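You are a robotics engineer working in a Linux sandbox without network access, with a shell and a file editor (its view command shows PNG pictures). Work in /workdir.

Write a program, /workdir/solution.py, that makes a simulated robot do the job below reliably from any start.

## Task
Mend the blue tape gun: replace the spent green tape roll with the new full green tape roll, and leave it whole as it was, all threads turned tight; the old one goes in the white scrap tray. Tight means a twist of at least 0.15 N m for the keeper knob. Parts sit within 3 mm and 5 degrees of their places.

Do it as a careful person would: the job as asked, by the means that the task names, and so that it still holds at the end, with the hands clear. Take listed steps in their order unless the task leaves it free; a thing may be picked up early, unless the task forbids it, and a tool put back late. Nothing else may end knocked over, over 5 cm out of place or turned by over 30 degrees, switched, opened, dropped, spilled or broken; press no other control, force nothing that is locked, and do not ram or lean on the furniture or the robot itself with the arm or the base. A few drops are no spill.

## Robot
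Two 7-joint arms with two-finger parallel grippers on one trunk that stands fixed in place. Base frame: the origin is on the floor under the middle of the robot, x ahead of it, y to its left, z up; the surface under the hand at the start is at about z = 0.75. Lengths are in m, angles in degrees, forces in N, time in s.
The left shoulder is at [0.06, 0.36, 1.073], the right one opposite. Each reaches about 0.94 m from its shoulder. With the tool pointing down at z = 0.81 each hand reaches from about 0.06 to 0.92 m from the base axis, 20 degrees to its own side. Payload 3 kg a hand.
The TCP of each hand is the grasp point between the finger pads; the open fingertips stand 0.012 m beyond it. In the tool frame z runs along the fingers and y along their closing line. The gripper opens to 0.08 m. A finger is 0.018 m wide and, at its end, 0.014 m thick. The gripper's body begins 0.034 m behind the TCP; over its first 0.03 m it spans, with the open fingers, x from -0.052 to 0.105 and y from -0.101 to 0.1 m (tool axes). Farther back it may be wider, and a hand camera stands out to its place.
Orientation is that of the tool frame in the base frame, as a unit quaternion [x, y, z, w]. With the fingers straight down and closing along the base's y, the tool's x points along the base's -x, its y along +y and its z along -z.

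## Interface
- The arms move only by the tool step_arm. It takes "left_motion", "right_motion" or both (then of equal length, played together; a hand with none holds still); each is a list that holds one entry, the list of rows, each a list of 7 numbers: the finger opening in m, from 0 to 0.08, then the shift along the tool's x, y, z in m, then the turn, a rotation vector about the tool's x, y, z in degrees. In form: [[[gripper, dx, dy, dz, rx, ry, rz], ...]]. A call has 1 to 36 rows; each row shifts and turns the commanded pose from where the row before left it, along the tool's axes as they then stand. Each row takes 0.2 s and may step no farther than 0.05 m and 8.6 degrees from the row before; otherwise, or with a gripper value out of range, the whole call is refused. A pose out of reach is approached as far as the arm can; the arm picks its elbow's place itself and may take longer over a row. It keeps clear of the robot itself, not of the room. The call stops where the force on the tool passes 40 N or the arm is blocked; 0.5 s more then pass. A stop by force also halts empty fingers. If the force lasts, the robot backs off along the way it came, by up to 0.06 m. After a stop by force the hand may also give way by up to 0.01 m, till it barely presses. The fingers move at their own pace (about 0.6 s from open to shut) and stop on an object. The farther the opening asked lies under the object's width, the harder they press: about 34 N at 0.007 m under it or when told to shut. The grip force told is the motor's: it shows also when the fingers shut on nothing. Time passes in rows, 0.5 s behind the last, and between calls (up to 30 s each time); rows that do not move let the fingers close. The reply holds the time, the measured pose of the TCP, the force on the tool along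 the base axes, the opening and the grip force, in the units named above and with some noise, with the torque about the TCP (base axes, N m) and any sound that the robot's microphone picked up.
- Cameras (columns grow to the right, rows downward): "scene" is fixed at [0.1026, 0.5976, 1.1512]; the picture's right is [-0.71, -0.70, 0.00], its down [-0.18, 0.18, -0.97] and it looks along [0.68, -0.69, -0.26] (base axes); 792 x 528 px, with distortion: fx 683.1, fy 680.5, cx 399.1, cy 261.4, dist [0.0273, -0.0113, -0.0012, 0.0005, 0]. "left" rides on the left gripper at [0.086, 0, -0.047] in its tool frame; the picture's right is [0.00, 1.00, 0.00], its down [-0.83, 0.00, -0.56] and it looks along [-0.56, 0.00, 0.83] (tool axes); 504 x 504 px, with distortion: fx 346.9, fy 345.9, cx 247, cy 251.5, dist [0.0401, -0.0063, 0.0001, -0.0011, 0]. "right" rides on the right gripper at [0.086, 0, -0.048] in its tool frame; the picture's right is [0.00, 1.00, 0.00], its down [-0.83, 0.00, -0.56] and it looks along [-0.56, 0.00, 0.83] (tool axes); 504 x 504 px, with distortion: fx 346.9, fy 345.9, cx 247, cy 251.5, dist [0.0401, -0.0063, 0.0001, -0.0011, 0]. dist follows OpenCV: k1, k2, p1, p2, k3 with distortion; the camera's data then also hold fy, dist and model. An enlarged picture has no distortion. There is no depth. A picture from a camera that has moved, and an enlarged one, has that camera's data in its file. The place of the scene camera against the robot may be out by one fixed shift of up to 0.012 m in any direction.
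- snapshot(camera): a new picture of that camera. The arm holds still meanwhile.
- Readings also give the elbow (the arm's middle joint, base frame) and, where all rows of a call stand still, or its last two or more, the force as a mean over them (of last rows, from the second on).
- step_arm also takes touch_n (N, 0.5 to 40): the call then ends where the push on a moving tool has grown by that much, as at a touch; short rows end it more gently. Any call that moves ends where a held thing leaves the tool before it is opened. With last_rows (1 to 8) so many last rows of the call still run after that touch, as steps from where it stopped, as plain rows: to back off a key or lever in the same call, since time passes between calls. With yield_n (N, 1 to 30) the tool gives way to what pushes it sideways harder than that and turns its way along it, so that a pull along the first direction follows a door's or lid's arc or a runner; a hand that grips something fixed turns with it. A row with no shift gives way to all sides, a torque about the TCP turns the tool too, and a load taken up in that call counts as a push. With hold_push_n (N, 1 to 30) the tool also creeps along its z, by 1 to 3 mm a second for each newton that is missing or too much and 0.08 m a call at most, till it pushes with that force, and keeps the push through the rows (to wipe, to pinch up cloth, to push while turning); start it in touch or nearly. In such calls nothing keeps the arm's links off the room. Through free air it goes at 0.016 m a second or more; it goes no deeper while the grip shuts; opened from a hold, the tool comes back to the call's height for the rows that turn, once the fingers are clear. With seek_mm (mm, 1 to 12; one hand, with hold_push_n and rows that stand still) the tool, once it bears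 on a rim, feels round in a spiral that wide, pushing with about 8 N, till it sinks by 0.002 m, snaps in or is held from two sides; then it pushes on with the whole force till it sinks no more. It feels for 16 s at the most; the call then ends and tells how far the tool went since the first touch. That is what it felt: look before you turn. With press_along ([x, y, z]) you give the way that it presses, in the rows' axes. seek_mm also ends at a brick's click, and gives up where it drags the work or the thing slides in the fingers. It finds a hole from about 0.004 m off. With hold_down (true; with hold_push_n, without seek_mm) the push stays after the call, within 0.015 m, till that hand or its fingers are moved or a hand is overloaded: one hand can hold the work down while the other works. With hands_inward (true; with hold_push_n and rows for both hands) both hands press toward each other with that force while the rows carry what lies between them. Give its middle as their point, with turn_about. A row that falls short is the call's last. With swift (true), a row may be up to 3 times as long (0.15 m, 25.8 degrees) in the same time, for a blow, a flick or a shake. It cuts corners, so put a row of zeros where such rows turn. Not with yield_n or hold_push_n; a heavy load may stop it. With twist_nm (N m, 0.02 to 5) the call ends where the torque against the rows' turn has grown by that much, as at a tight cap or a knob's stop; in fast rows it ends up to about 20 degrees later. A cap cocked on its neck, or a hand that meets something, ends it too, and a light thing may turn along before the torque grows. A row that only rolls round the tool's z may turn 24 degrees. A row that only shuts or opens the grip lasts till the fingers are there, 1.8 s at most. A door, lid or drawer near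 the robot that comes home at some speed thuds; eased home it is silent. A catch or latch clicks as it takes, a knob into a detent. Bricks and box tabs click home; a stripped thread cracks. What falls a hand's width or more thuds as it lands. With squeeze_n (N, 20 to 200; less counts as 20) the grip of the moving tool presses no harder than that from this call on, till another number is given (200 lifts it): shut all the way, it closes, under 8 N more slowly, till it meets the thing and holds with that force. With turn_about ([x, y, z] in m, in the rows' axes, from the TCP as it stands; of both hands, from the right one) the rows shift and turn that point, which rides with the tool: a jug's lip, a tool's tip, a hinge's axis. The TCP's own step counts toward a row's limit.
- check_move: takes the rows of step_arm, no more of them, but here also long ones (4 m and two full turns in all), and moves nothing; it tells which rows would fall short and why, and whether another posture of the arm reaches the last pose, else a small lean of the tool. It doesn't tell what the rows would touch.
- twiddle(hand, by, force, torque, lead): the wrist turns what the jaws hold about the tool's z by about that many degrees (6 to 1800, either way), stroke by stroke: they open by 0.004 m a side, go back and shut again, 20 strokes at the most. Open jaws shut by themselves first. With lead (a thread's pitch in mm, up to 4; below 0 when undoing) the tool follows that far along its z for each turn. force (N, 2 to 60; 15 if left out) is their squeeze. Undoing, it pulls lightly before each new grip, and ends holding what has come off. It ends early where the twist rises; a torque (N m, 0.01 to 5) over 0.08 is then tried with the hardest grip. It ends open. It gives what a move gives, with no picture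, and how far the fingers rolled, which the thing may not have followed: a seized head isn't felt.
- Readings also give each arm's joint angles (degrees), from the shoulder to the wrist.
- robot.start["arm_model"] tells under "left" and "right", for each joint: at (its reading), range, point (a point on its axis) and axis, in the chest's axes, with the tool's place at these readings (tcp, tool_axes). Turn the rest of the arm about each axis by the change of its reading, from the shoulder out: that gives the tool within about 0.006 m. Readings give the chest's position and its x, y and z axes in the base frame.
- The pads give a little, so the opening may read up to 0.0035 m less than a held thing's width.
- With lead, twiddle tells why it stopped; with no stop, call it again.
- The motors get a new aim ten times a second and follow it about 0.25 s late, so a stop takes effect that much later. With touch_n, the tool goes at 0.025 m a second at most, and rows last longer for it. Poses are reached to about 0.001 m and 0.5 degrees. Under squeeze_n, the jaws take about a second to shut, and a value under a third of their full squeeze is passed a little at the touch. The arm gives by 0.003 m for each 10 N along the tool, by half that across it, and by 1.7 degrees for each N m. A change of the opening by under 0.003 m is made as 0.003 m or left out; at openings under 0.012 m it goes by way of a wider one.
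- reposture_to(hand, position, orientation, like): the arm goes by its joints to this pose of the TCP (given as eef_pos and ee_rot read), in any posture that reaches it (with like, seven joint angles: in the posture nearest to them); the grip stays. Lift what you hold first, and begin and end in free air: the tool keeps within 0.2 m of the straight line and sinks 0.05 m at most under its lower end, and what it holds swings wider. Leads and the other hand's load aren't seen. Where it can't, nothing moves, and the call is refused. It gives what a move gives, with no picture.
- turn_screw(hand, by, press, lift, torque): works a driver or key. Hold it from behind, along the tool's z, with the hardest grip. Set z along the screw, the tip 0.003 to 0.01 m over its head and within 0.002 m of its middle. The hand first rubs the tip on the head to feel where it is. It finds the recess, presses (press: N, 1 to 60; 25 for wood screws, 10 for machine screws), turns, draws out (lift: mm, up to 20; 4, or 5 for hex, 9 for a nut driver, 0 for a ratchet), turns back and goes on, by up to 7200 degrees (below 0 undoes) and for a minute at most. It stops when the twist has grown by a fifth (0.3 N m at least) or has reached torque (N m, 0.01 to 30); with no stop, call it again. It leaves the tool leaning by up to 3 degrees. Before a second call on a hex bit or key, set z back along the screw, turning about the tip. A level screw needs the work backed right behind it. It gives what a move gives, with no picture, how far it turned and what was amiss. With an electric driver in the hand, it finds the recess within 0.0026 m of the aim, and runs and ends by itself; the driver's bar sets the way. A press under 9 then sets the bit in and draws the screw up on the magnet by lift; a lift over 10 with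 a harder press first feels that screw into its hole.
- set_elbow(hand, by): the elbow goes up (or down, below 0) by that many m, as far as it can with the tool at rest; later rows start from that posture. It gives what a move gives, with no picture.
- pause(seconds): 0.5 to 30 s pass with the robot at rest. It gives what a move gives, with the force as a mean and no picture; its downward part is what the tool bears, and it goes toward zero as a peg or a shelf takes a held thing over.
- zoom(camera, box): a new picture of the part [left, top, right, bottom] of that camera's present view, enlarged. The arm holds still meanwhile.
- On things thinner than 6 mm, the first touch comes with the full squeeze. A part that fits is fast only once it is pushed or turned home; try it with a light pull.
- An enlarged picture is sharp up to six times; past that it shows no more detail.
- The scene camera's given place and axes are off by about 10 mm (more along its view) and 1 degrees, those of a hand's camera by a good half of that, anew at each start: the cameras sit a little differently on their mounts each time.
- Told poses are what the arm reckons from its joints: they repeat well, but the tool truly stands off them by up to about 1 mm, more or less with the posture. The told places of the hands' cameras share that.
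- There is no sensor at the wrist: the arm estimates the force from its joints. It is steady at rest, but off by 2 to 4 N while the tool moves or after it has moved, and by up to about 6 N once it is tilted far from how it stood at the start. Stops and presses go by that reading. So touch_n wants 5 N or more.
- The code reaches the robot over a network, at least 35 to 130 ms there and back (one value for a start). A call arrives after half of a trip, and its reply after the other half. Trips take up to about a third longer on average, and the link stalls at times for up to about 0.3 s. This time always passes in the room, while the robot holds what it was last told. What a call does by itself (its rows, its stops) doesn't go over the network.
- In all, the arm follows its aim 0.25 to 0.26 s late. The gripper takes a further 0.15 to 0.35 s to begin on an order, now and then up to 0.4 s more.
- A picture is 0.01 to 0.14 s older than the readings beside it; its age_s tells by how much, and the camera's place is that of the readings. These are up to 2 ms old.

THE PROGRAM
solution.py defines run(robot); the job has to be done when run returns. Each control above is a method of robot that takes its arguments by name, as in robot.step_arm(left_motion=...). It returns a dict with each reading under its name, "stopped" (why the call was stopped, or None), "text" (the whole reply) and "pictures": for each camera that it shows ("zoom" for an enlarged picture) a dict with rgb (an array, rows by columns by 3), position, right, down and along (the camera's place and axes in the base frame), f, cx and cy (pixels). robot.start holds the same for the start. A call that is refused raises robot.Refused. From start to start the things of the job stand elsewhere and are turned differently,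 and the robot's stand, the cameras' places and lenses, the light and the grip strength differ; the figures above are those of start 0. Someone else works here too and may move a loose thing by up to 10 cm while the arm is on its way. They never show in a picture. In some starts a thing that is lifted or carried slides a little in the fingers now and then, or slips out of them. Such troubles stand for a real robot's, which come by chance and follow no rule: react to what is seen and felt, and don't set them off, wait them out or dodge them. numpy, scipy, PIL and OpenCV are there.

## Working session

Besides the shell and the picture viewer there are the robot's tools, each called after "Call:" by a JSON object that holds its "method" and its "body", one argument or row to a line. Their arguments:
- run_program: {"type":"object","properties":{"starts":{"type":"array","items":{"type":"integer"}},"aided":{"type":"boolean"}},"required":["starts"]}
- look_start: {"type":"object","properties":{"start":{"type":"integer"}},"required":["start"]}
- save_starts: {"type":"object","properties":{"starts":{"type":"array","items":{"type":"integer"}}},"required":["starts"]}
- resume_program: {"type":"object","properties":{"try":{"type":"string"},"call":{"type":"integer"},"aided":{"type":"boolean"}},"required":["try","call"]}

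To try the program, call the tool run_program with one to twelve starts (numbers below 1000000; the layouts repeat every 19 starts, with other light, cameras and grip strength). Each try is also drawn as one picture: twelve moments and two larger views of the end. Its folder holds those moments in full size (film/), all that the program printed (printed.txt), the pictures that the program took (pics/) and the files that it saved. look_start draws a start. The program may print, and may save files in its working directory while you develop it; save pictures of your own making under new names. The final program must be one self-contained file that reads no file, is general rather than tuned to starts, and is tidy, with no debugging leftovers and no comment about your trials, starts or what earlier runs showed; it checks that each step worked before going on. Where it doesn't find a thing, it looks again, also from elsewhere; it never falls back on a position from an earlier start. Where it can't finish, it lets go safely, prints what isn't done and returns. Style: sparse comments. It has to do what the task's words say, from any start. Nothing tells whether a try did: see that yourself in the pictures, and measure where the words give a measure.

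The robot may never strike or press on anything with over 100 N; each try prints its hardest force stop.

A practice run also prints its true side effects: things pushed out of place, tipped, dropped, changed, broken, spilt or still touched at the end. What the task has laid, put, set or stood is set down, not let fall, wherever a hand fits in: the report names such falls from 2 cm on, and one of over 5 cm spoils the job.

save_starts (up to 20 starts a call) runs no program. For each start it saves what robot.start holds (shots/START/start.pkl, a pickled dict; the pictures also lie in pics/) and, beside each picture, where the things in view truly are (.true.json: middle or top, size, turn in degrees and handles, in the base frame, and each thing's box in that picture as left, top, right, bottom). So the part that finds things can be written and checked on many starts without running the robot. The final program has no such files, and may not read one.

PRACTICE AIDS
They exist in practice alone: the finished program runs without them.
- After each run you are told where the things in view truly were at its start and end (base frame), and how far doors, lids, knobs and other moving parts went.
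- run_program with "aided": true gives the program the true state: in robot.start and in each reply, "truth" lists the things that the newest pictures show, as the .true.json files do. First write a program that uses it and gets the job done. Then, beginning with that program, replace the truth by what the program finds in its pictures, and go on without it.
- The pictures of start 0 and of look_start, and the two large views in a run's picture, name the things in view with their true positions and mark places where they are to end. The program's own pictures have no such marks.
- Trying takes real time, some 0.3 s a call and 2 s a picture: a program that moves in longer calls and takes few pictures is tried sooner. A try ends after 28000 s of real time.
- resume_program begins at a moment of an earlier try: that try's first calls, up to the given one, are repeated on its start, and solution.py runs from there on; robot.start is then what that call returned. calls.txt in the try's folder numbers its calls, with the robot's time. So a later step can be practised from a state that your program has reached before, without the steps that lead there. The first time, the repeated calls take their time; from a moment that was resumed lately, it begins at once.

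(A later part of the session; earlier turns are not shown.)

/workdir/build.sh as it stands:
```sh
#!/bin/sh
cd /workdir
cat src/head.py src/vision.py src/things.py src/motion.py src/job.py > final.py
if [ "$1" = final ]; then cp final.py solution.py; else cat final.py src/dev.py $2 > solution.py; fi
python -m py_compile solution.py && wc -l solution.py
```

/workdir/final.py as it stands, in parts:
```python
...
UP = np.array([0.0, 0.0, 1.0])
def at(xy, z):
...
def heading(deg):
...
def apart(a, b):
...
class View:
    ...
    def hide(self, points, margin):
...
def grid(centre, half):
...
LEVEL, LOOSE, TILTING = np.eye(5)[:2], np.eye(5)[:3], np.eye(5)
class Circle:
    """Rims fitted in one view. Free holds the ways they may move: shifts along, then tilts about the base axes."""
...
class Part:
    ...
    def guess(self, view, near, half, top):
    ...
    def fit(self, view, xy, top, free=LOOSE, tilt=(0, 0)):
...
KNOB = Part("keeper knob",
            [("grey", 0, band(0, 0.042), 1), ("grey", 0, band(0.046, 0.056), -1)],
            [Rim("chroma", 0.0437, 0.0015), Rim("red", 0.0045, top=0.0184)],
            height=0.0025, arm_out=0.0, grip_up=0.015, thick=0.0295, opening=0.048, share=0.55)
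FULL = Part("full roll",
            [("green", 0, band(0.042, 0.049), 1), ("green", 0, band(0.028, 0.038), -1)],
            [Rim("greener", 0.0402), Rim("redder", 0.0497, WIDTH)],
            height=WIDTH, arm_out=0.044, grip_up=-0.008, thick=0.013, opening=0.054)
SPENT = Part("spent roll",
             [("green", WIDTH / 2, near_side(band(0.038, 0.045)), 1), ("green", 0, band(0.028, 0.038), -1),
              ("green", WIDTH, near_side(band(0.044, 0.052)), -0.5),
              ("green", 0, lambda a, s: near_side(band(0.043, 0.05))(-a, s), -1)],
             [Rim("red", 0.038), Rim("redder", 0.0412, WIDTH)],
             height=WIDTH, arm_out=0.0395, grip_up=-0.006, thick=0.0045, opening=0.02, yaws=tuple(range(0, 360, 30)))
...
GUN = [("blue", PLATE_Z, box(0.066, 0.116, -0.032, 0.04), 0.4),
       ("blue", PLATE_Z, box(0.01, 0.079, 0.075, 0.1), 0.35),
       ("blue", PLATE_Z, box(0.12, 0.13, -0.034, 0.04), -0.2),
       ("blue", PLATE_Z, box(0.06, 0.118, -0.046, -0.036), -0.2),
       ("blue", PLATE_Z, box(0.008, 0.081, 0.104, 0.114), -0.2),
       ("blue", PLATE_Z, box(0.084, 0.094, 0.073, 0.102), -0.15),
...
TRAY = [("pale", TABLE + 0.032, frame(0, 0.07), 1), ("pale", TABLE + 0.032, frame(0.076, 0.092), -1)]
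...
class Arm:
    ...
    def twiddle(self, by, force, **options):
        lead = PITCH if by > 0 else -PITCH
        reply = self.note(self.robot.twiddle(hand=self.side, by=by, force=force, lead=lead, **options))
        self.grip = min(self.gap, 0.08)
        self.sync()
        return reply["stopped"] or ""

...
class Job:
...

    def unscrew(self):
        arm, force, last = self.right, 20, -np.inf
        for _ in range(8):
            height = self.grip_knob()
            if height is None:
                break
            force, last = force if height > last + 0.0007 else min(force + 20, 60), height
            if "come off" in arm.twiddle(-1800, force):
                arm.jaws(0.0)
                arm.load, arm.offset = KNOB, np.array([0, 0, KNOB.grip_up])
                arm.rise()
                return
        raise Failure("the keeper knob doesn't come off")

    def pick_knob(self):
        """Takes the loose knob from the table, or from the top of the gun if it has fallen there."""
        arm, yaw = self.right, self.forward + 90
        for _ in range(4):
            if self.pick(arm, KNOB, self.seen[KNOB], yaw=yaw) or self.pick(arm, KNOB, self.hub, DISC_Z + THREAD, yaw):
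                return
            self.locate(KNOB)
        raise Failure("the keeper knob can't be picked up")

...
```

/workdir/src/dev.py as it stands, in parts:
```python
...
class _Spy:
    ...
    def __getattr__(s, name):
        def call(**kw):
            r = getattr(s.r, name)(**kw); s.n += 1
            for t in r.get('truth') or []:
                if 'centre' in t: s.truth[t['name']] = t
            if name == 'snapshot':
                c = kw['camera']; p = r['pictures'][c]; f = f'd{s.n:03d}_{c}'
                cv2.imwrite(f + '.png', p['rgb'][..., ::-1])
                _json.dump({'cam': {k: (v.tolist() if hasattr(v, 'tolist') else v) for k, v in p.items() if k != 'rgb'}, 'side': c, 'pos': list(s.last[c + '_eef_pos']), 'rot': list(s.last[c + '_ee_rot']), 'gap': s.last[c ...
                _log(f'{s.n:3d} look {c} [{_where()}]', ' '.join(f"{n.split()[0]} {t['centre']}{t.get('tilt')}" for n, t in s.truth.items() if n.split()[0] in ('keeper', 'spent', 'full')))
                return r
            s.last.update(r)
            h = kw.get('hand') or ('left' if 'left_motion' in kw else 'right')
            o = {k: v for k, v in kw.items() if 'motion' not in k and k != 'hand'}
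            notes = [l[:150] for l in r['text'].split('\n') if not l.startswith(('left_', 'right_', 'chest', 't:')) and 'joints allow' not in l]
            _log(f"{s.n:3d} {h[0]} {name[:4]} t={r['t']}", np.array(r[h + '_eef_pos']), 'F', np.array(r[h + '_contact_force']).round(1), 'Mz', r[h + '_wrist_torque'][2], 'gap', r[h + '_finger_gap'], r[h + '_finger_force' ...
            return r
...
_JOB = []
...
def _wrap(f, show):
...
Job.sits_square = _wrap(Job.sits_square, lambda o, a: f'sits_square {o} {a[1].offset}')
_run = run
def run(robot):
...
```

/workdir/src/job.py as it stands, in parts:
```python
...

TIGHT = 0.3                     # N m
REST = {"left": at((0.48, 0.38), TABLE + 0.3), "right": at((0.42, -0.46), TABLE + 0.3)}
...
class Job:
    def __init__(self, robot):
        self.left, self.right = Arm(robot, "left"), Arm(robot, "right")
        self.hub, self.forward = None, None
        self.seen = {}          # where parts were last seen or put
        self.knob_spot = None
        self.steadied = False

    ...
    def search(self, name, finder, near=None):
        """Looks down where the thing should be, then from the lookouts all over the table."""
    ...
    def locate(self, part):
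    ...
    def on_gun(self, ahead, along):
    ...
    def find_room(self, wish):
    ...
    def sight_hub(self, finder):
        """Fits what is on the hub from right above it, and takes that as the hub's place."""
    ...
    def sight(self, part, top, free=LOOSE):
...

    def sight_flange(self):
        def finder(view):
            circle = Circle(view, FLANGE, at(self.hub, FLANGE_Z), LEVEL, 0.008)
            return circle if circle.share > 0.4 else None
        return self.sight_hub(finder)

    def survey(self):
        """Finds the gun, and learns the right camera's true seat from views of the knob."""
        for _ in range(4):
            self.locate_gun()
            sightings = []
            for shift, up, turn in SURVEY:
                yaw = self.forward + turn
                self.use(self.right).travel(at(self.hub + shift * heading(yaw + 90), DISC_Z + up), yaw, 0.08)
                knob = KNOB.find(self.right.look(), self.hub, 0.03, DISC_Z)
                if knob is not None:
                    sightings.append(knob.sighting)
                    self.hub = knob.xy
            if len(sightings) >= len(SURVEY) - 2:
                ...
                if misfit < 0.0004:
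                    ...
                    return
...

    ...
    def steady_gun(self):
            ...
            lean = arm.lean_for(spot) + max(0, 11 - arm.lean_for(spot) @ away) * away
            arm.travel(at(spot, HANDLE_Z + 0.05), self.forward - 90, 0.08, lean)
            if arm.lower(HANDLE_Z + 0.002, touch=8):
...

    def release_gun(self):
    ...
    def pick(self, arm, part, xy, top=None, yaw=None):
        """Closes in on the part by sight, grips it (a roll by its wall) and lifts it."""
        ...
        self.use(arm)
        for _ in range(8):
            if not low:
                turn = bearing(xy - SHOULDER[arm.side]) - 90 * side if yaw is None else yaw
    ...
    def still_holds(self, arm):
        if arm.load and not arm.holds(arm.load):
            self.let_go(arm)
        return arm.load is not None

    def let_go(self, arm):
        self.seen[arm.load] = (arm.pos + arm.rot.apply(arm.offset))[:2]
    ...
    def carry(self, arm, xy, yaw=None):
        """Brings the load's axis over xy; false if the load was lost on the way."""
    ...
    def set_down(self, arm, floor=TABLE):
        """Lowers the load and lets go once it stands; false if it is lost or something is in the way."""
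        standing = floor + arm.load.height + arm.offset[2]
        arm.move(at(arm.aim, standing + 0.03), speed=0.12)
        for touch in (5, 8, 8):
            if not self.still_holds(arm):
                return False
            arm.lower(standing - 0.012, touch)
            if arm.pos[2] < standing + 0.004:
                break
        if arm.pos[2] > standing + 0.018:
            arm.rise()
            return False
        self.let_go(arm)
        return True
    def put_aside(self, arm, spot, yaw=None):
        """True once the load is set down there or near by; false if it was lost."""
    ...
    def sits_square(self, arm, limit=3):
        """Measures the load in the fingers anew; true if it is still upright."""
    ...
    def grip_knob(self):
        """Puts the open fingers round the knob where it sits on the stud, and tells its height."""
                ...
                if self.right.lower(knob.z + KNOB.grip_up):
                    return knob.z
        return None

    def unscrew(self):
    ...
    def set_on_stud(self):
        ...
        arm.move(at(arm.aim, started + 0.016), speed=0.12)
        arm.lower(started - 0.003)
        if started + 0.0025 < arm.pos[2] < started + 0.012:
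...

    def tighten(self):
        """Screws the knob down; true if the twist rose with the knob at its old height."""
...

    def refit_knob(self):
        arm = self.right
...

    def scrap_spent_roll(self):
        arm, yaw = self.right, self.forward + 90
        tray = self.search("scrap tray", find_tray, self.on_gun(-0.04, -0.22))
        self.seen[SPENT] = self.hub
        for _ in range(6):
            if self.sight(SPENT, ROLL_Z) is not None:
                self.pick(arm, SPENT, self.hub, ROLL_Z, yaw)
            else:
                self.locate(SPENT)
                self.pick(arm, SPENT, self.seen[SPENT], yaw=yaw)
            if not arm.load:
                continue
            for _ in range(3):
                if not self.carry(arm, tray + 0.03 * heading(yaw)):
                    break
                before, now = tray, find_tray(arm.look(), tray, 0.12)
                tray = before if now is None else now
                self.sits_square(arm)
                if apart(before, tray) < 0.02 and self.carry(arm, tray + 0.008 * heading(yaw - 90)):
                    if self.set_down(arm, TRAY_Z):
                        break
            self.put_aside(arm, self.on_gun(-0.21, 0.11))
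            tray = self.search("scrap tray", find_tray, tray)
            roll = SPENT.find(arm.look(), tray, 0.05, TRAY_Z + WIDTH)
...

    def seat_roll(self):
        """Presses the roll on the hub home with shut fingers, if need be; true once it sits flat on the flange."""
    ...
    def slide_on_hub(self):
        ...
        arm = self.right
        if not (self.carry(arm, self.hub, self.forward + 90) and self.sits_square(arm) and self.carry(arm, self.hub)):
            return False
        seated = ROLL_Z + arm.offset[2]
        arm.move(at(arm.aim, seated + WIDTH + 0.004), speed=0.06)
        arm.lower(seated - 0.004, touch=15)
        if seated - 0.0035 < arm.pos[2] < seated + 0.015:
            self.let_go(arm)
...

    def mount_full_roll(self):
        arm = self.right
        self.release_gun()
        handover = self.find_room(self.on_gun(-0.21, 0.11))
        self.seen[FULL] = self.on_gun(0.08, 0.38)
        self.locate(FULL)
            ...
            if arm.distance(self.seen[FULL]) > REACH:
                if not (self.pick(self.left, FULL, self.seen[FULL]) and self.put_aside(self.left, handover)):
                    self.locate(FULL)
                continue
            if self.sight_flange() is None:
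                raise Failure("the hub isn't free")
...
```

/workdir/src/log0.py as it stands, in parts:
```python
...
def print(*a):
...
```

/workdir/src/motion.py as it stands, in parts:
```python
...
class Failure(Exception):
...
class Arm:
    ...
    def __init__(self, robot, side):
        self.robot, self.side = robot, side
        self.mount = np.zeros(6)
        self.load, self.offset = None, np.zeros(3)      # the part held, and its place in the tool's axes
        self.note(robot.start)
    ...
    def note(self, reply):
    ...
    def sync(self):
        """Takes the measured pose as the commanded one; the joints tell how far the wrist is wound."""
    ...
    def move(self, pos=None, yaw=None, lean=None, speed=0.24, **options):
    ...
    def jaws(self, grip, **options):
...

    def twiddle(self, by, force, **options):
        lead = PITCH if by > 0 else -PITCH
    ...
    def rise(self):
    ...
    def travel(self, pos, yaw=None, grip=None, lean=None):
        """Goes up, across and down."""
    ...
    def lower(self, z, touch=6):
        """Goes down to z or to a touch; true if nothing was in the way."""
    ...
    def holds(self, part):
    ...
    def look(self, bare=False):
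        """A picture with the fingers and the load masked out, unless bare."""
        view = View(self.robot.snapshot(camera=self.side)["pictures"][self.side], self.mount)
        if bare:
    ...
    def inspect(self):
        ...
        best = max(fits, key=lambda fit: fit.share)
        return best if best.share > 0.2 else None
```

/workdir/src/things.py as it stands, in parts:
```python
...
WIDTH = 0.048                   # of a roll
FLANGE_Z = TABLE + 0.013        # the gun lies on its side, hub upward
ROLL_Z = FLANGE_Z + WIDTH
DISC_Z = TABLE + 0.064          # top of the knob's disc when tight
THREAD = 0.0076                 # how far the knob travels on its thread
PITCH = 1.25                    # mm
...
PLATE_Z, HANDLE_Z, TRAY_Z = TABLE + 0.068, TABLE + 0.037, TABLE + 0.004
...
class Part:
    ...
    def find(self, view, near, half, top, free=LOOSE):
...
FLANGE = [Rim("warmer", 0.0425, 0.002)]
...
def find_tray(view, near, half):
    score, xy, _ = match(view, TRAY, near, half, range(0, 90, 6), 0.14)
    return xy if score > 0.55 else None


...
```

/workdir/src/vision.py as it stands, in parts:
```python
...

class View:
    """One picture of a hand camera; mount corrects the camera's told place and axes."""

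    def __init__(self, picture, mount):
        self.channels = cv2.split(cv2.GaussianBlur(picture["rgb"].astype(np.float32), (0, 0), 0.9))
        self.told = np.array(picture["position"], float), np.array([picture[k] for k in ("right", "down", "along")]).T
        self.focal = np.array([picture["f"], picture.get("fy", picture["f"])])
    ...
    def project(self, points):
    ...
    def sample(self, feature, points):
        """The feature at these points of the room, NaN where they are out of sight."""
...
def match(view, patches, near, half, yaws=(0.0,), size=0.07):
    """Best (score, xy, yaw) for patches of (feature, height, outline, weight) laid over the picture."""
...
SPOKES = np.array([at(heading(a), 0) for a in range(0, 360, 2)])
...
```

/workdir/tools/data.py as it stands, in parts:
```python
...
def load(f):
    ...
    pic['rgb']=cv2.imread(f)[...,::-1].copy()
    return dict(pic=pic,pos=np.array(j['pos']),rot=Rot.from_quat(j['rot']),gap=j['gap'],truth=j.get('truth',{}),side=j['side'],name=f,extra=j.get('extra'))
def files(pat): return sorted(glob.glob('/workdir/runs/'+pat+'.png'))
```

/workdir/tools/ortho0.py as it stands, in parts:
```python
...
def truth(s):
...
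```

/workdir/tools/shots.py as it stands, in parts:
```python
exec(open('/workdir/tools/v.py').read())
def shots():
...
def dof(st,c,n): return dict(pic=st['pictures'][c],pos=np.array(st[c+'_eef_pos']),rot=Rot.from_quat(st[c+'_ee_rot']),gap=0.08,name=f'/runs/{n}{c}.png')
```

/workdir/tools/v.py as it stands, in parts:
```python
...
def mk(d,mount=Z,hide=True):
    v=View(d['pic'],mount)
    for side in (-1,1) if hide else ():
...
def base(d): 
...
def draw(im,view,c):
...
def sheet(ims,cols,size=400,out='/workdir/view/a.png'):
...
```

```bash
cd /workdir && python - <<'E'
s=open('src/vision.py').read()
s=s.replace('''class View:
    """One picture of a hand camera; mount corrects the camera's told place and axes."""

    def __init__(self, picture, mount):
        self.channels = cv2.split(cv2.GaussianBlur(picture["rgb"].astype(np.float32), (0, 0), 0.9))
''','''def colour_gains(rgb):
    """Channel gains that take out the cast, judged by the wood and card of the bench."""
    r, g, b = rgb.reshape(-1, 3).T + 1.0
    warm = (b < 0.65 * g) & (r > g) & (g > 25)
    if warm.mean() < 0.1:
        return np.ones(3)
    return np.clip([1.19 / np.median((r / g)[warm]), 1, 0.56 / np.percentile((b / g)[warm], 85)], 0.85, 1.2)


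class View:
    """One picture of a hand camera; mount corrects the camera's told place and axes."""

    def __init__(self, picture, mount, gains=1.0):
        self.channels = cv2.split(cv2.GaussianBlur((picture["rgb"] * gains).astype(np.float32), (0, 0), 0.9))
''')
open('src/vision.py','w').write(s)
s=open('src/motion.py').read()
s=s.replace("        self.mount = np.zeros(6)\n","        self.mount, self.gains = np.zeros(6), colour_gains(robot.start[\"pictures\"][side][\"rgb\"])\n").replace('["pictures"][self.side], self.mount)','["pictures"][self.side], self.mount, self.gains)')
open('src/motion.py','w').write(s)
s=open('tools/v.py').read()
s=s.replace("v=View(d['pic'],mount)","v=View(d['pic'],mount,d.get('gains',1.0))")
open('tools/v.py','w').write(s)
E
cat > tools/ev_col.py <<'E'
exec(open('/workdir/tools/shots.py').read())
res={}
def add(k,n,*v): res.setdefault(k,[]).append((n,*v))
for n,st,T in shots():
    for c in ('right','left'):
        d=dof(st,c,n); g=colour_gains(d['pic']['rgb']); add('gain'+c,n,g[0],g[2])
        for wb in (0,1):
            d['gains']=g if wb else 1.0; v=mk(d)
            def vis(name,r,z):
                if name not in T: return False
                P=at(T[name]['centre'],z)+r*SPOKES[::20]; uv=v.project(P)
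                return (uv>3).all() and (uv<500).all() and not v.hidden[uv[:,1].astype(int),uv[:,0].astype(int)].any()
            if vis(T_,0.09,0.78):
                t=T[T_]['centre']; s,xy,_=match(v,TRAY,np.array(t[:2]),0.25,range(0,90,6),0.14)
                col=[float(np.median(v.sample(f,at(t,0.754)+0.02*SPOKES[None]))) for f in ('redder','warmer')]
                add(f'tray{wb}',n,s,apart(xy,t)*1e3,*col)
            if vis(K_,0.05,0.81):
                t=T[K_]['centre']; s,xy=KNOB.guess(v,np.array(t[:2]),0.03,0.814); add(f'knob{wb}',n,s,apart(xy,t)*1e3)
            if vis(N_,0.06,0.79):
                t=T[N_]['centre']; s,xy=FULL.guess(v,np.array(t[:2]),0.25,0.798); f=FULL.fit(v,xy,0.798); add(f'full{wb}',n,s,apart(xy,t)*1e3,f.share if f else 0)
            if vis(G_,0.09,0.8) and K_ in T:
                t=T[K_]['centre']; _,xy,yaw=match(v,GUN,np.array(t[:2]),0.1,range(-40,41,10),0.21); s,xy,yaw=match(v,GUN,xy,0.012,yaw+np.arange(-6,6.1,2),0.21); add(f'gun{wb}',n,s,apart(xy,t)*1e3)
for k in sorted(res):
    r=np.array(res[k]); print(k,len(r),'worst',r[r[:,1].argmin(),0],*[np.percentile(r[:,i],[0,5,50,95,100]) for i in range(1,r.shape[1])])
E
time python tools/ev_col.py
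```

```text
full0 70 worst 1055.0 [0.74 0.87 0.97 1.   1.  ] [ 0.    2.    7.21 14.5  17.89] [0.42 0.55 0.77 0.94 0.99]
full1 70 worst 1055.0 [0.74 0.89 0.97 1.   1.  ] [ 0.    2.    7.21 14.5  17.89] [0.42 0.53 0.78 0.94 0.99]
gainleft 79 worst 1010.0 [0.87 0.93 0.99 1.04 1.07] [0.92 0.96 1.04 1.12 1.19]
gainright 79 worst 41.0 [0.87 0.92 0.98 1.02 1.05] [0.92 0.98 1.04 1.12 1.2 ]
gun0 12 worst 1023.0 [0.8  0.83 0.89 0.93 0.93] [ 2.    2.    5.99 12.07 12.17]
gun1 12 worst 1023.0 [0.8  0.83 0.9  0.94 0.95] [ 2.    2.    6.32 12.29 12.65]
knob0 45 worst 9.0 [0.47 0.5  0.6  0.76 0.79] [ 2.    2.    5.66 11.21 22.36]
knob1 45 worst 9.0 [0.47 0.5  0.61 0.76 0.79] [ 2.    2.17  5.66 11.21 22.36]
tray0 62 worst 41.0 [0.59 0.77 0.93 0.99 1.  ] [  0.     2.04   7.21  18.73 249.62] [-4.68 -2.45  2.19  7.37 15.92] [-1.25  5.   12.94 22.   34.78]
tray1 62 worst 1018.0 [0.69 0.8  0.92 0.98 1.  ] [ 0.    2.83  6.32 13.42 18.97] [-1.2  -0.85  0.35  1.57  1.9 ] [ 1.66  4.05  7.7  12.62 14.05]
real	0m28.383s
user	0m38.848s
sys	0m2.343s
```

```bash
cd /workdir && cat > tools/ev_held.py <<'E'
exec(open('/workdir/tools/v.py').read())
ims=[]
for f in sorted(glob.glob('/workdir/runs/0'+sys.argv[1]+'/d*_right.png')):
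    d=load(f)
    if not isinstance(d['extra'],dict) or 'sits_square' not in d['extra'].get('where',''): continue
    w=d['extra']['where']; P,k=(KNOB,K_) if 'knob' in w else (SPENT,O_) if 'spent' in w else (FULL,N_)
    if P is KNOB: continue
    v=mk(d,np.array(d['extra']['mount']),hide=False)
    closing=d['rot'].apply([0,1,0])[:2]; free=np.r_[LOOSE,[[0,0,0,*closing]]]
    guess=d['pos']+d['rot'].apply([0,-P.arm_out,P.grip_up])
    fits=[Circle(v,P.rims,guess,free,0.007,t*closing) for t in (0,-7,7)]
    c=max(fits,key=lambda c:c.share); t=np.array(d['truth'][k]['centre'])+[0,0,0.024]
    print(f[14:-4],P.name,(c.centre-t)*1e3,'%.2f slant %.1f'%(c.share,c.slant),d['truth'][k]['tilt'],[round(float(x.share),2) for x in fits])
    ims.append(draw(base(d),v,c))
sheet(ims[-8:],4,380)
E
python tools/ev_held.py '[01][09]_*'
```

```text
009_start19/d065_right spent roll [-0.49 -0.   -0.11] 0.48 slant 0.2 0 [0.48, 0.48, 0.41]
009_start19/d109_right full roll [-0.04 -1.15 -0.51] 0.49 slant 0.3 0 [0.47, 0.49, 0.24]
009_start20/d065_right spent roll [ 0.17 -0.04 -0.37] 0.33 slant 0.2 1 [0.33, 0.31, 0.23]
009_start20/d111_right full roll [ 0.   -0.6   0.62] 0.32 slant 0.3 0 [0.32, 0.25, 0.32]
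009_start28/d065_right spent roll [ 0.28 -1.37 -1.13] 0.31 slant 3.2 0 [0.3, 0.31, 0.29]
010_start25/d105_right spent roll [ 0.3   1.43 -0.95] 0.27 slant 1.7 0 [0.27, 0.22, 0.26]
010_start25/d155_right full roll [ 0.57 -1.33  0.46] 0.28 slant 0.1 0 [0.28, 0.19, 0.28]
010_start28/d068_right spent roll [-0.35  0.73 -0.16] 0.31 slant 0.6 0 [0.31, 0.31, 0.28]
010_start28/d113_right full roll [ 0.26  0.62 -0.12] 0.30 slant 0.3 0 [0.3, 0.23, 0.3]
010_start40/d070_right spent roll [0.03 0.87 0.42] 0.25 slant 0.2 0 [0.25, 0.18, 0.22]
010_start40/d114_right full roll [-0.64  0.41  1.49] 0.20 slant 0.5 0 [0.2, 0.15, 0.2]
010_start40/d135_right full roll [-0.67  1.84  0.81] 0.21 slant 0.0 0 [0.21, 0.15, 0.21]
010_start41/d073_right spent roll [-0.4   0.53 -0.15] 0.29 slant 1.2 0 [0.29, 0.26, 0.24]
```

View /workdir/view/a.png

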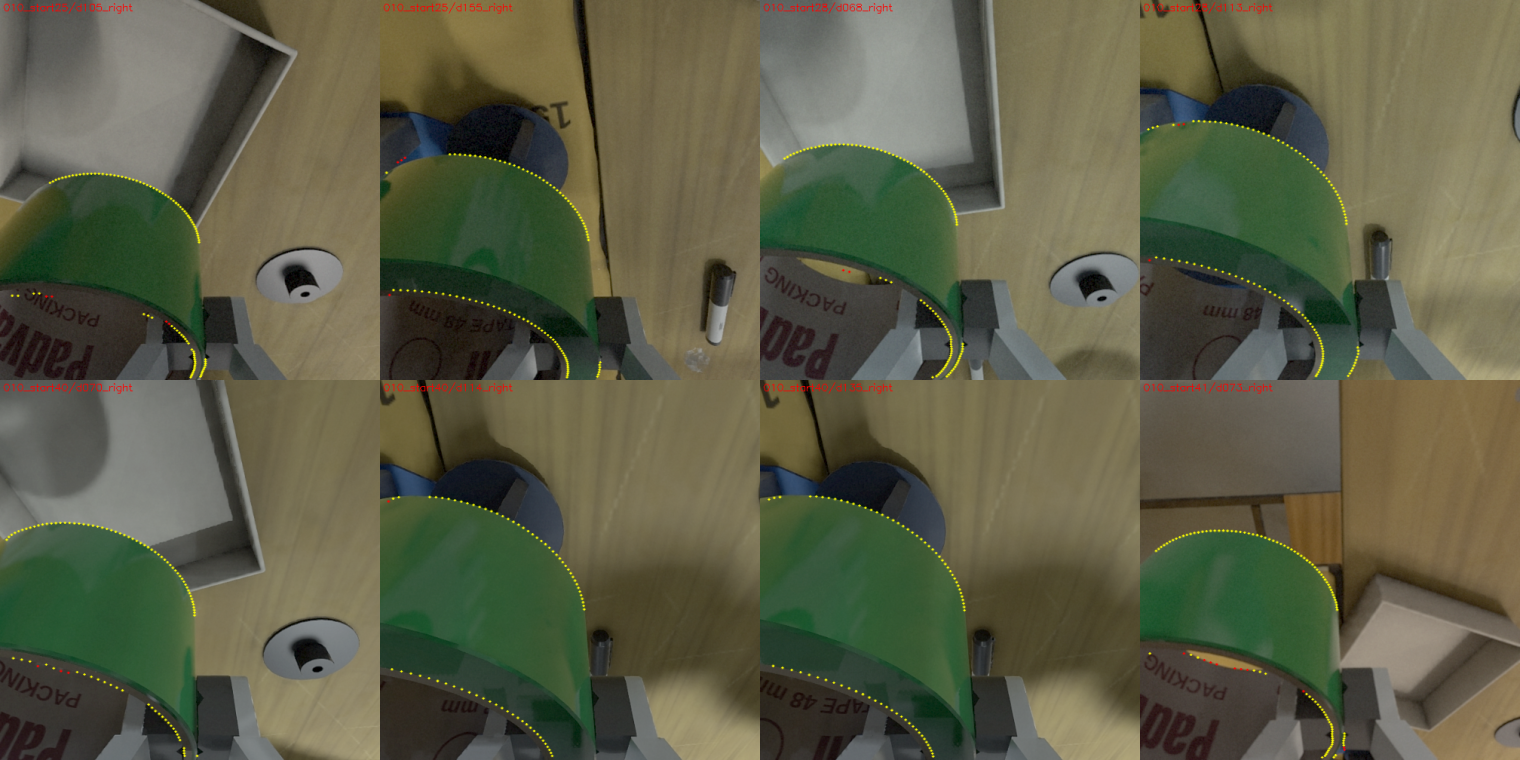

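```bash
cd /workdir && python - <<'E'
s=open('src/motion.py').read()
s=s.replace("return best if best.share > 0.2 else None","return best if best.share > 0.12 else None")
s=s.replace('''    def twiddle(self, by''','''    def twist(self, by, torque):
        """Rolls the tool slowly clockwise; tells how far it got before the twist rose, None if it didn't."""
        start = self.yaw
        rows = [[self.grip, 0, 0, 0, 0, 0, 4]] * round(by / 4)
        reply = self.note(self.robot.step_arm(**{self.side + "_motion": [rows]}, twist_nm=torque))
        self.sync()
        return start - self.yaw if "torque grew" in (reply["stopped"] or "") else None

    def twiddle(self, by''')
open('src/motion.py','w').write(s)

s=open('src/things.py').read()
s=s.replace('''    score, xy, _ = match(view, TRAY, near, half, range(0, 90, 6), 0.14)
    return xy if score > 0.55 else None
''','''    score, xy, yaw = match(view, TRAY, near, half, range(0, 90, 6), 0.14)
    return (xy, yaw) if score > 0.68 else None


def tray_stands(view, xy, yaw):
    """Whether as much of the tray as is in sight is still at that place."""
    u, v = grid((0, 0), 0.095)
    score = 0
    for feature, z, outline, weight in TRAY:
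        value = view.sample(feature, at(xy, z) + u[..., None] * at(heading(yaw), 0) + v[..., None] * at(heading(yaw + 90), 0))
        shown = value[outline(u, v) & np.isfinite(value)]
        score += weight * shown.sum() / (len(shown) + 5)
    return score > 0.55


def find_flange(view, near, share):
    circle = Circle(view, FLANGE, at(near, FLANGE_Z), LEVEL, 0.008)
    return circle if circle.share > share else None
''')
open('src/things.py','w').write(s)

s=open('src/job.py').read()
def sub(a,b):
    global s
    assert s.count(a)==1,(a,s.count(a)); s=s.replace(a,b)
def between(a,b,new):
    global s
    i=s.index(a); j=s.index(b,i); s=s[:i]+new+s[j:]
sub("TIGHT = 0.3                     # N m","TIGHT = 0.27                    # N m\nSQUEEZE = 28                    # N; the pads slip on the knob before its thread is harmed")
sub("        self.knob_spot = None\n","        self.knob_spot, self.roll_spot = None, None\n")
between("    def sight_flange","    def survey","")
sub("arm.travel(at(spot, HANDLE_Z + 0.05)","arm.travel(at(spot, HANDLE_Z + 0.06)")
between("        for touch in (5, 8, 8):","        self.let_go(arm)\n        return True\n\n    def put_aside",'''        for touch in (5, 8, 8):
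            if not self.still_holds(arm):
                return False
            arm.lower(standing - 0.012, touch)
            if arm.pos[2] < standing + 0.004:
                break
        if not standing - 0.009 < arm.pos[2] < standing + 0.018:
            arm.rise()
            return False
''')
sub('false if it is lost or something is in the way."""','false if it is lost or finds no floor at that height."""')
sub('''                    return knob.z
''','''                    return knob.z
                self.release_gun()
''')
sub('''-np.inf
        for _ in range(8):''','''-np.inf
        for _ in range(16):''')
sub("arm.lower(started - 0.003)","arm.lower(started - 0.005)")
between("    def tighten","    def refit_knob",'''    def snug(self):
        """Short strokes till the twist rises, and rises again at once in the next stroke."""
        arm, rose, tight = self.right, False, False
        for _ in range(12):
            arm.move(yaw=self.forward + 120)
            arm.jaws(0.0, squeeze_n=SQUEEZE)
            if not arm.holds(KNOB):
                break
            turned = arm.twist(60, TIGHT)
            tight, rose = rose and turned is not None and turned < 30, turned is not None
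            if tight:
                arm.move(yaw=arm.yaw - 6)
                break
            arm.jaws(0.042)
        arm.jaws(KNOB.opening, squeeze_n=200)
        return tight

    def tighten(self):
        """Screws the knob down; true if the twist rose with the knob at its old height."""
        arm, height = self.right, DISC_Z + THREAD
        if apart(arm.offset, (0, 0)) > 0.0015:
            self.let_go(arm)
        for _ in range(14):
            height = height if arm.load else self.grip_knob()
            if height is None:
                return False
            arm.load, to_go = None, 360e3 * (height - DISC_Z) / PITCH
            if to_go > 400:
                if "torque asked" in arm.twiddle(min(to_go - 280, 1800), 20, torque=TIGHT) and arm.pos[2] > DISC_Z + 0.02:
                    return False
            elif self.snug():
                knob = self.sight(KNOB, DISC_Z)
                return knob is not None and knob.z < DISC_Z + 0.0015
        return False

''')
between("    def scrap_spent_roll","    def seat_roll",'''    def scrap_spent_roll(self):
        arm, yaw = self.right, self.forward + 90
        self.roll_spot = self.find_room(self.on_gun(-0.21, 0.11))
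        tray, turn = self.search("scrap tray", find_tray, self.on_gun(-0.04, -0.22))
        self.seen[SPENT] = self.hub
        for _ in range(6):
            if self.sight(SPENT, ROLL_Z) is not None:
                self.pick(arm, SPENT, self.hub, ROLL_Z, yaw)
            else:
                self.locate(SPENT)
                self.pick(arm, SPENT, self.seen[SPENT], yaw=yaw)
            if self.carry(arm, tray + 0.03 * heading(yaw)) and tray_stands(arm.look(), tray, turn):
                self.sits_square(arm)
                if self.carry(arm, tray + 0.008 * heading(yaw - 90)):
                    self.set_down(arm, TRAY_Z)
            self.put_aside(arm, self.roll_spot)
            tray, turn = self.search("scrap tray", find_tray, tray)
            roll = SPENT.find(arm.look(), tray, 0.05, TRAY_Z + WIDTH)
            if roll is not None and apart(roll.xy, tray) < 0.04:
                return
        raise Failure("the spent roll doesn't get into the tray")

''')
sub('''        if not (self.carry(arm, self.hub, self.forward + 90) and self.sits_square(arm) and self.carry(arm, self.hub)):
            return False
''','''        if not (self.carry(arm, self.hub, self.forward + 90) and self.sits_square(arm) and self.carry(arm, self.hub)):
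            return False
        flange = find_flange(arm.look(), self.hub, 0.1)
        if flange is None or apart(flange.xy, self.hub) > 0.004:
            return False
''')
sub("        handover = self.find_room(self.on_gun(-0.21, 0.11))\n","")
s=s.replace("handover)","self.roll_spot)")
sub("if self.sight_flange() is None:","if self.sight_hub(lambda view: find_flange(view, self.hub, 0.4)) is None:")
sub("self.put_aside(arm, self.on_gun(-0.21, 0.11))","self.put_aside(arm, self.knob_spot if arm.load is KNOB else self.roll_spot)")
open('src/job.py','w').write(s)
s=open('src/dev.py').read()
s=s.replace("'mount': getattr(_JOB[0], c).mount.tolist()}","'mount': getattr(_JOB[0], c).mount.tolist(), 'gains': getattr(_JOB[0], c).gains.tolist()}")
s=s.replace("_run = run","tray_stands = _wrap(tray_stands, lambda o, a: f'tray_stands {o}')\n_run = run")
s=s.replace("""f"{n.split()[0]} {t['centre']}{t.get('tilt')}" for n, t in s.truth.items() if n.split()[0] in ('keeper', 'spent', 'full')""","""f"{n[0].upper()}{t['centre']}{t.get('tilt')}".replace(', ', ' ').replace('0.', '.') + (f"@{t['yaw']:.0f}" if n[0] in 'kb' else '') for n, t in sorted(s.truth.items()) if n.split()[0] in ('keeper', 'spent', 'full', 'blue', 'white')""")
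open('src/dev.py','w').write(s)
s=open('tools/data.py').read()
s=s.replace("extra=j.get('extra'))","extra=j.get('extra'),gains=np.array(j['extra'].get('gains',1.0)) if isinstance(j.get('extra'),dict) else 1.0)")
open('tools/data.py','w').write(s)
E
./build.sh; python - <<'E'
exec(open('/workdir/tools/v.py').read())
# offline: the last-moment checks on recorded pictures
import re
src=open('/workdir/src/things.py').read().replace("return score > 0.55","return score"); exec(src)
for f in sorted(glob.glob('/workdir/runs/0[01][09]_*/d*_right.png')):
    d=load(f); w=d['extra']['where']
    if not (w=='scrap_spent_roll' and d['pos'][2]<0.9 or 'mount_full' in w and 'sits_square' in w): continue
    P=SPENT if 'spent' in w else FULL
    v=mk(d,np.array(d['extra']['mount']))
    ring=d['pos']+d['rot'].apply([0,-P.arm_out,P.grip_up])+0.053*SPOKES; v.hide(np.r_[ring,ring-P.height*UP],5)
    if P is SPENT:
        t=d['truth'][T_]; xy=np.array(t['centre'][:2])
        print(f[14:-4],'tray',*['%.2f'%tray_stands(v,xy+o,t['yaw']) for o in ((0,0),(0.04,0),(-0.04,0),(0,0.04),(0,-0.04),(0.08,0),(-0.08,0),(0,0.08),(0,-0.08))])
    else:
        xy=(d['pos']+d['rot'].apply([0,-P.arm_out,0]))[:2]
        out=[]
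        for o in ((0,0),(0.02,0),(-0.02,0),(0,0.02),(0,-0.02),(-0.08,0)):
            c=Circle(v,FLANGE,at(xy+o,FLANGE_Z),LEVEL,0.008); out.append('%.2f/%.1f'%(c.share,1e3*apart(c.xy,xy+o)))
        print(f[14:-4],'flange',*out)
E
```

```text
1000 solution.py
009_start19/d064_right tray 0.84 0.15 0.24 0.37 0.75 0.02 -0.07 -0.19 0.36
009_start19/d109_right flange 0.41/0.6 0.00/0.0 0.09/10.6 0.00/0.0 0.15/11.6 0.01/0.0
009_start20/d064_right tray 0.73 0.12 -0.00 0.33 0.70 0.05 -0.29 -0.09 0.36
009_start20/d111_right flange 0.42/0.6 0.04/0.0 0.11/8.4 0.00/0.0 0.08/9.9 0.07/11.1
009_start28/d064_right tray 0.88 0.03 0.42 0.48 0.83 0.01 0.00 0.20 0.50
010_start25/d104_right tray 0.86 0.49 0.20 0.28 0.45 0.01 -0.17 -0.18 0.46
010_start25/d155_right flange 0.41/2.2 0.01/0.0 0.13/3.5 0.00/0.0 0.12/10.1 0.12/3.6
010_start28/d067_right tray 0.88 0.02 0.41 0.48 0.82 0.01 -0.00 0.22 0.51
010_start28/d113_right flange 0.39/1.1 0.00/0.0 0.13/9.6 0.00/0.0 0.13/9.4 0.14/6.1
010_start40/d069_right tray 0.84 0.12 0.52 0.50 0.72 0.01 0.05 0.11 0.44
010_start40/d114_right flange 0.37/1.3 0.00/0.0 0.01/0.0 0.00/0.0 0.14/12.2 0.00/0.0
010_start40/d135_right flange 0.36/1.6 0.01/0.0 0.00/0.0 0.00/0.0 0.01/0.0 0.00/0.0
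010_start41/d072_right tray 0.05 0.08 0.10 0.04 0.22 0.04 -0.15 0.03 0.13
```

```bash
cd /workdir && cat > tools/ed.py <<'E'
class Ed:
    def __init__(s, f): s.f='/workdir/src/'+f+'.py'; s.t=open(s.f).read()
    def __enter__(s): return s
    def __exit__(s, e, *a):
        if e is None: open(s.f,'w').write(s.t)
    def sub(s,a,b):
        assert s.t.count(a)==1,(a,s.t.count(a)); s.t=s.t.replace(a,b)
    def between(s,a,b,new):
        i=s.t.index(a); j=s.t.index(b,i); s.t=s.t[:i]+new+s.t[j:]
E
python - <<'E'
exec(open('tools/ed.py').read())
with Ed('job') as e:
    e.sub("find_flange(arm.look(), self.hub, 0.1)","find_flange(arm.look(), self.hub, 0.22)")
    e.between("    def unscrew","    def pick_knob",'''    def unscrew(self):
        arm, stalls, last = self.right, 0, -np.inf
        while stalls < 4:
            height = self.grip_knob()
            if height is None:
                break
            stalls, last = stalls + int(height < last + 0.0004), max(height, last)
            if "come off" in arm.twiddle(-1800, min(20 + 20 * stalls, 60)):
                arm.jaws(0.0)
                arm.load, arm.offset = KNOB, np.array([0, 0, KNOB.grip_up])
                arm.rise()
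                return
        raise Failure("the keeper knob doesn't come off")

''')
    e.between("    def tighten","    def refit_knob",'''    def tighten(self):
        """Screws the knob down; true if the twist rose with the knob at its old height."""
        arm, stalls, last = self.right, 0, np.inf
        if apart(arm.offset, (0, 0)) > 0.0015:
            self.let_go(arm)
        while stalls < 3:
            height = DISC_Z + THREAD if arm.load else self.grip_knob()
            if height is None:
                break
            stalls, last = stalls + int(height > last - 0.0003), min(height, last)
            arm.load, to_go = None, 360e3 * (height - DISC_Z) / PITCH
            if to_go > 400:
                arm.twiddle(min(to_go - 280, 1800), 20, torque=TIGHT)
            elif self.snug():
                knob = self.sight(KNOB, DISC_Z)
                return knob is not None and knob.z < DISC_Z + 0.0015
        return False

''')
with Ed('motion') as e:
    e.sub("by=by, force=force, lead=lead","by=round(by), force=force, lead=lead")
E
./build.sh
```

```text
1000 solution.py
```

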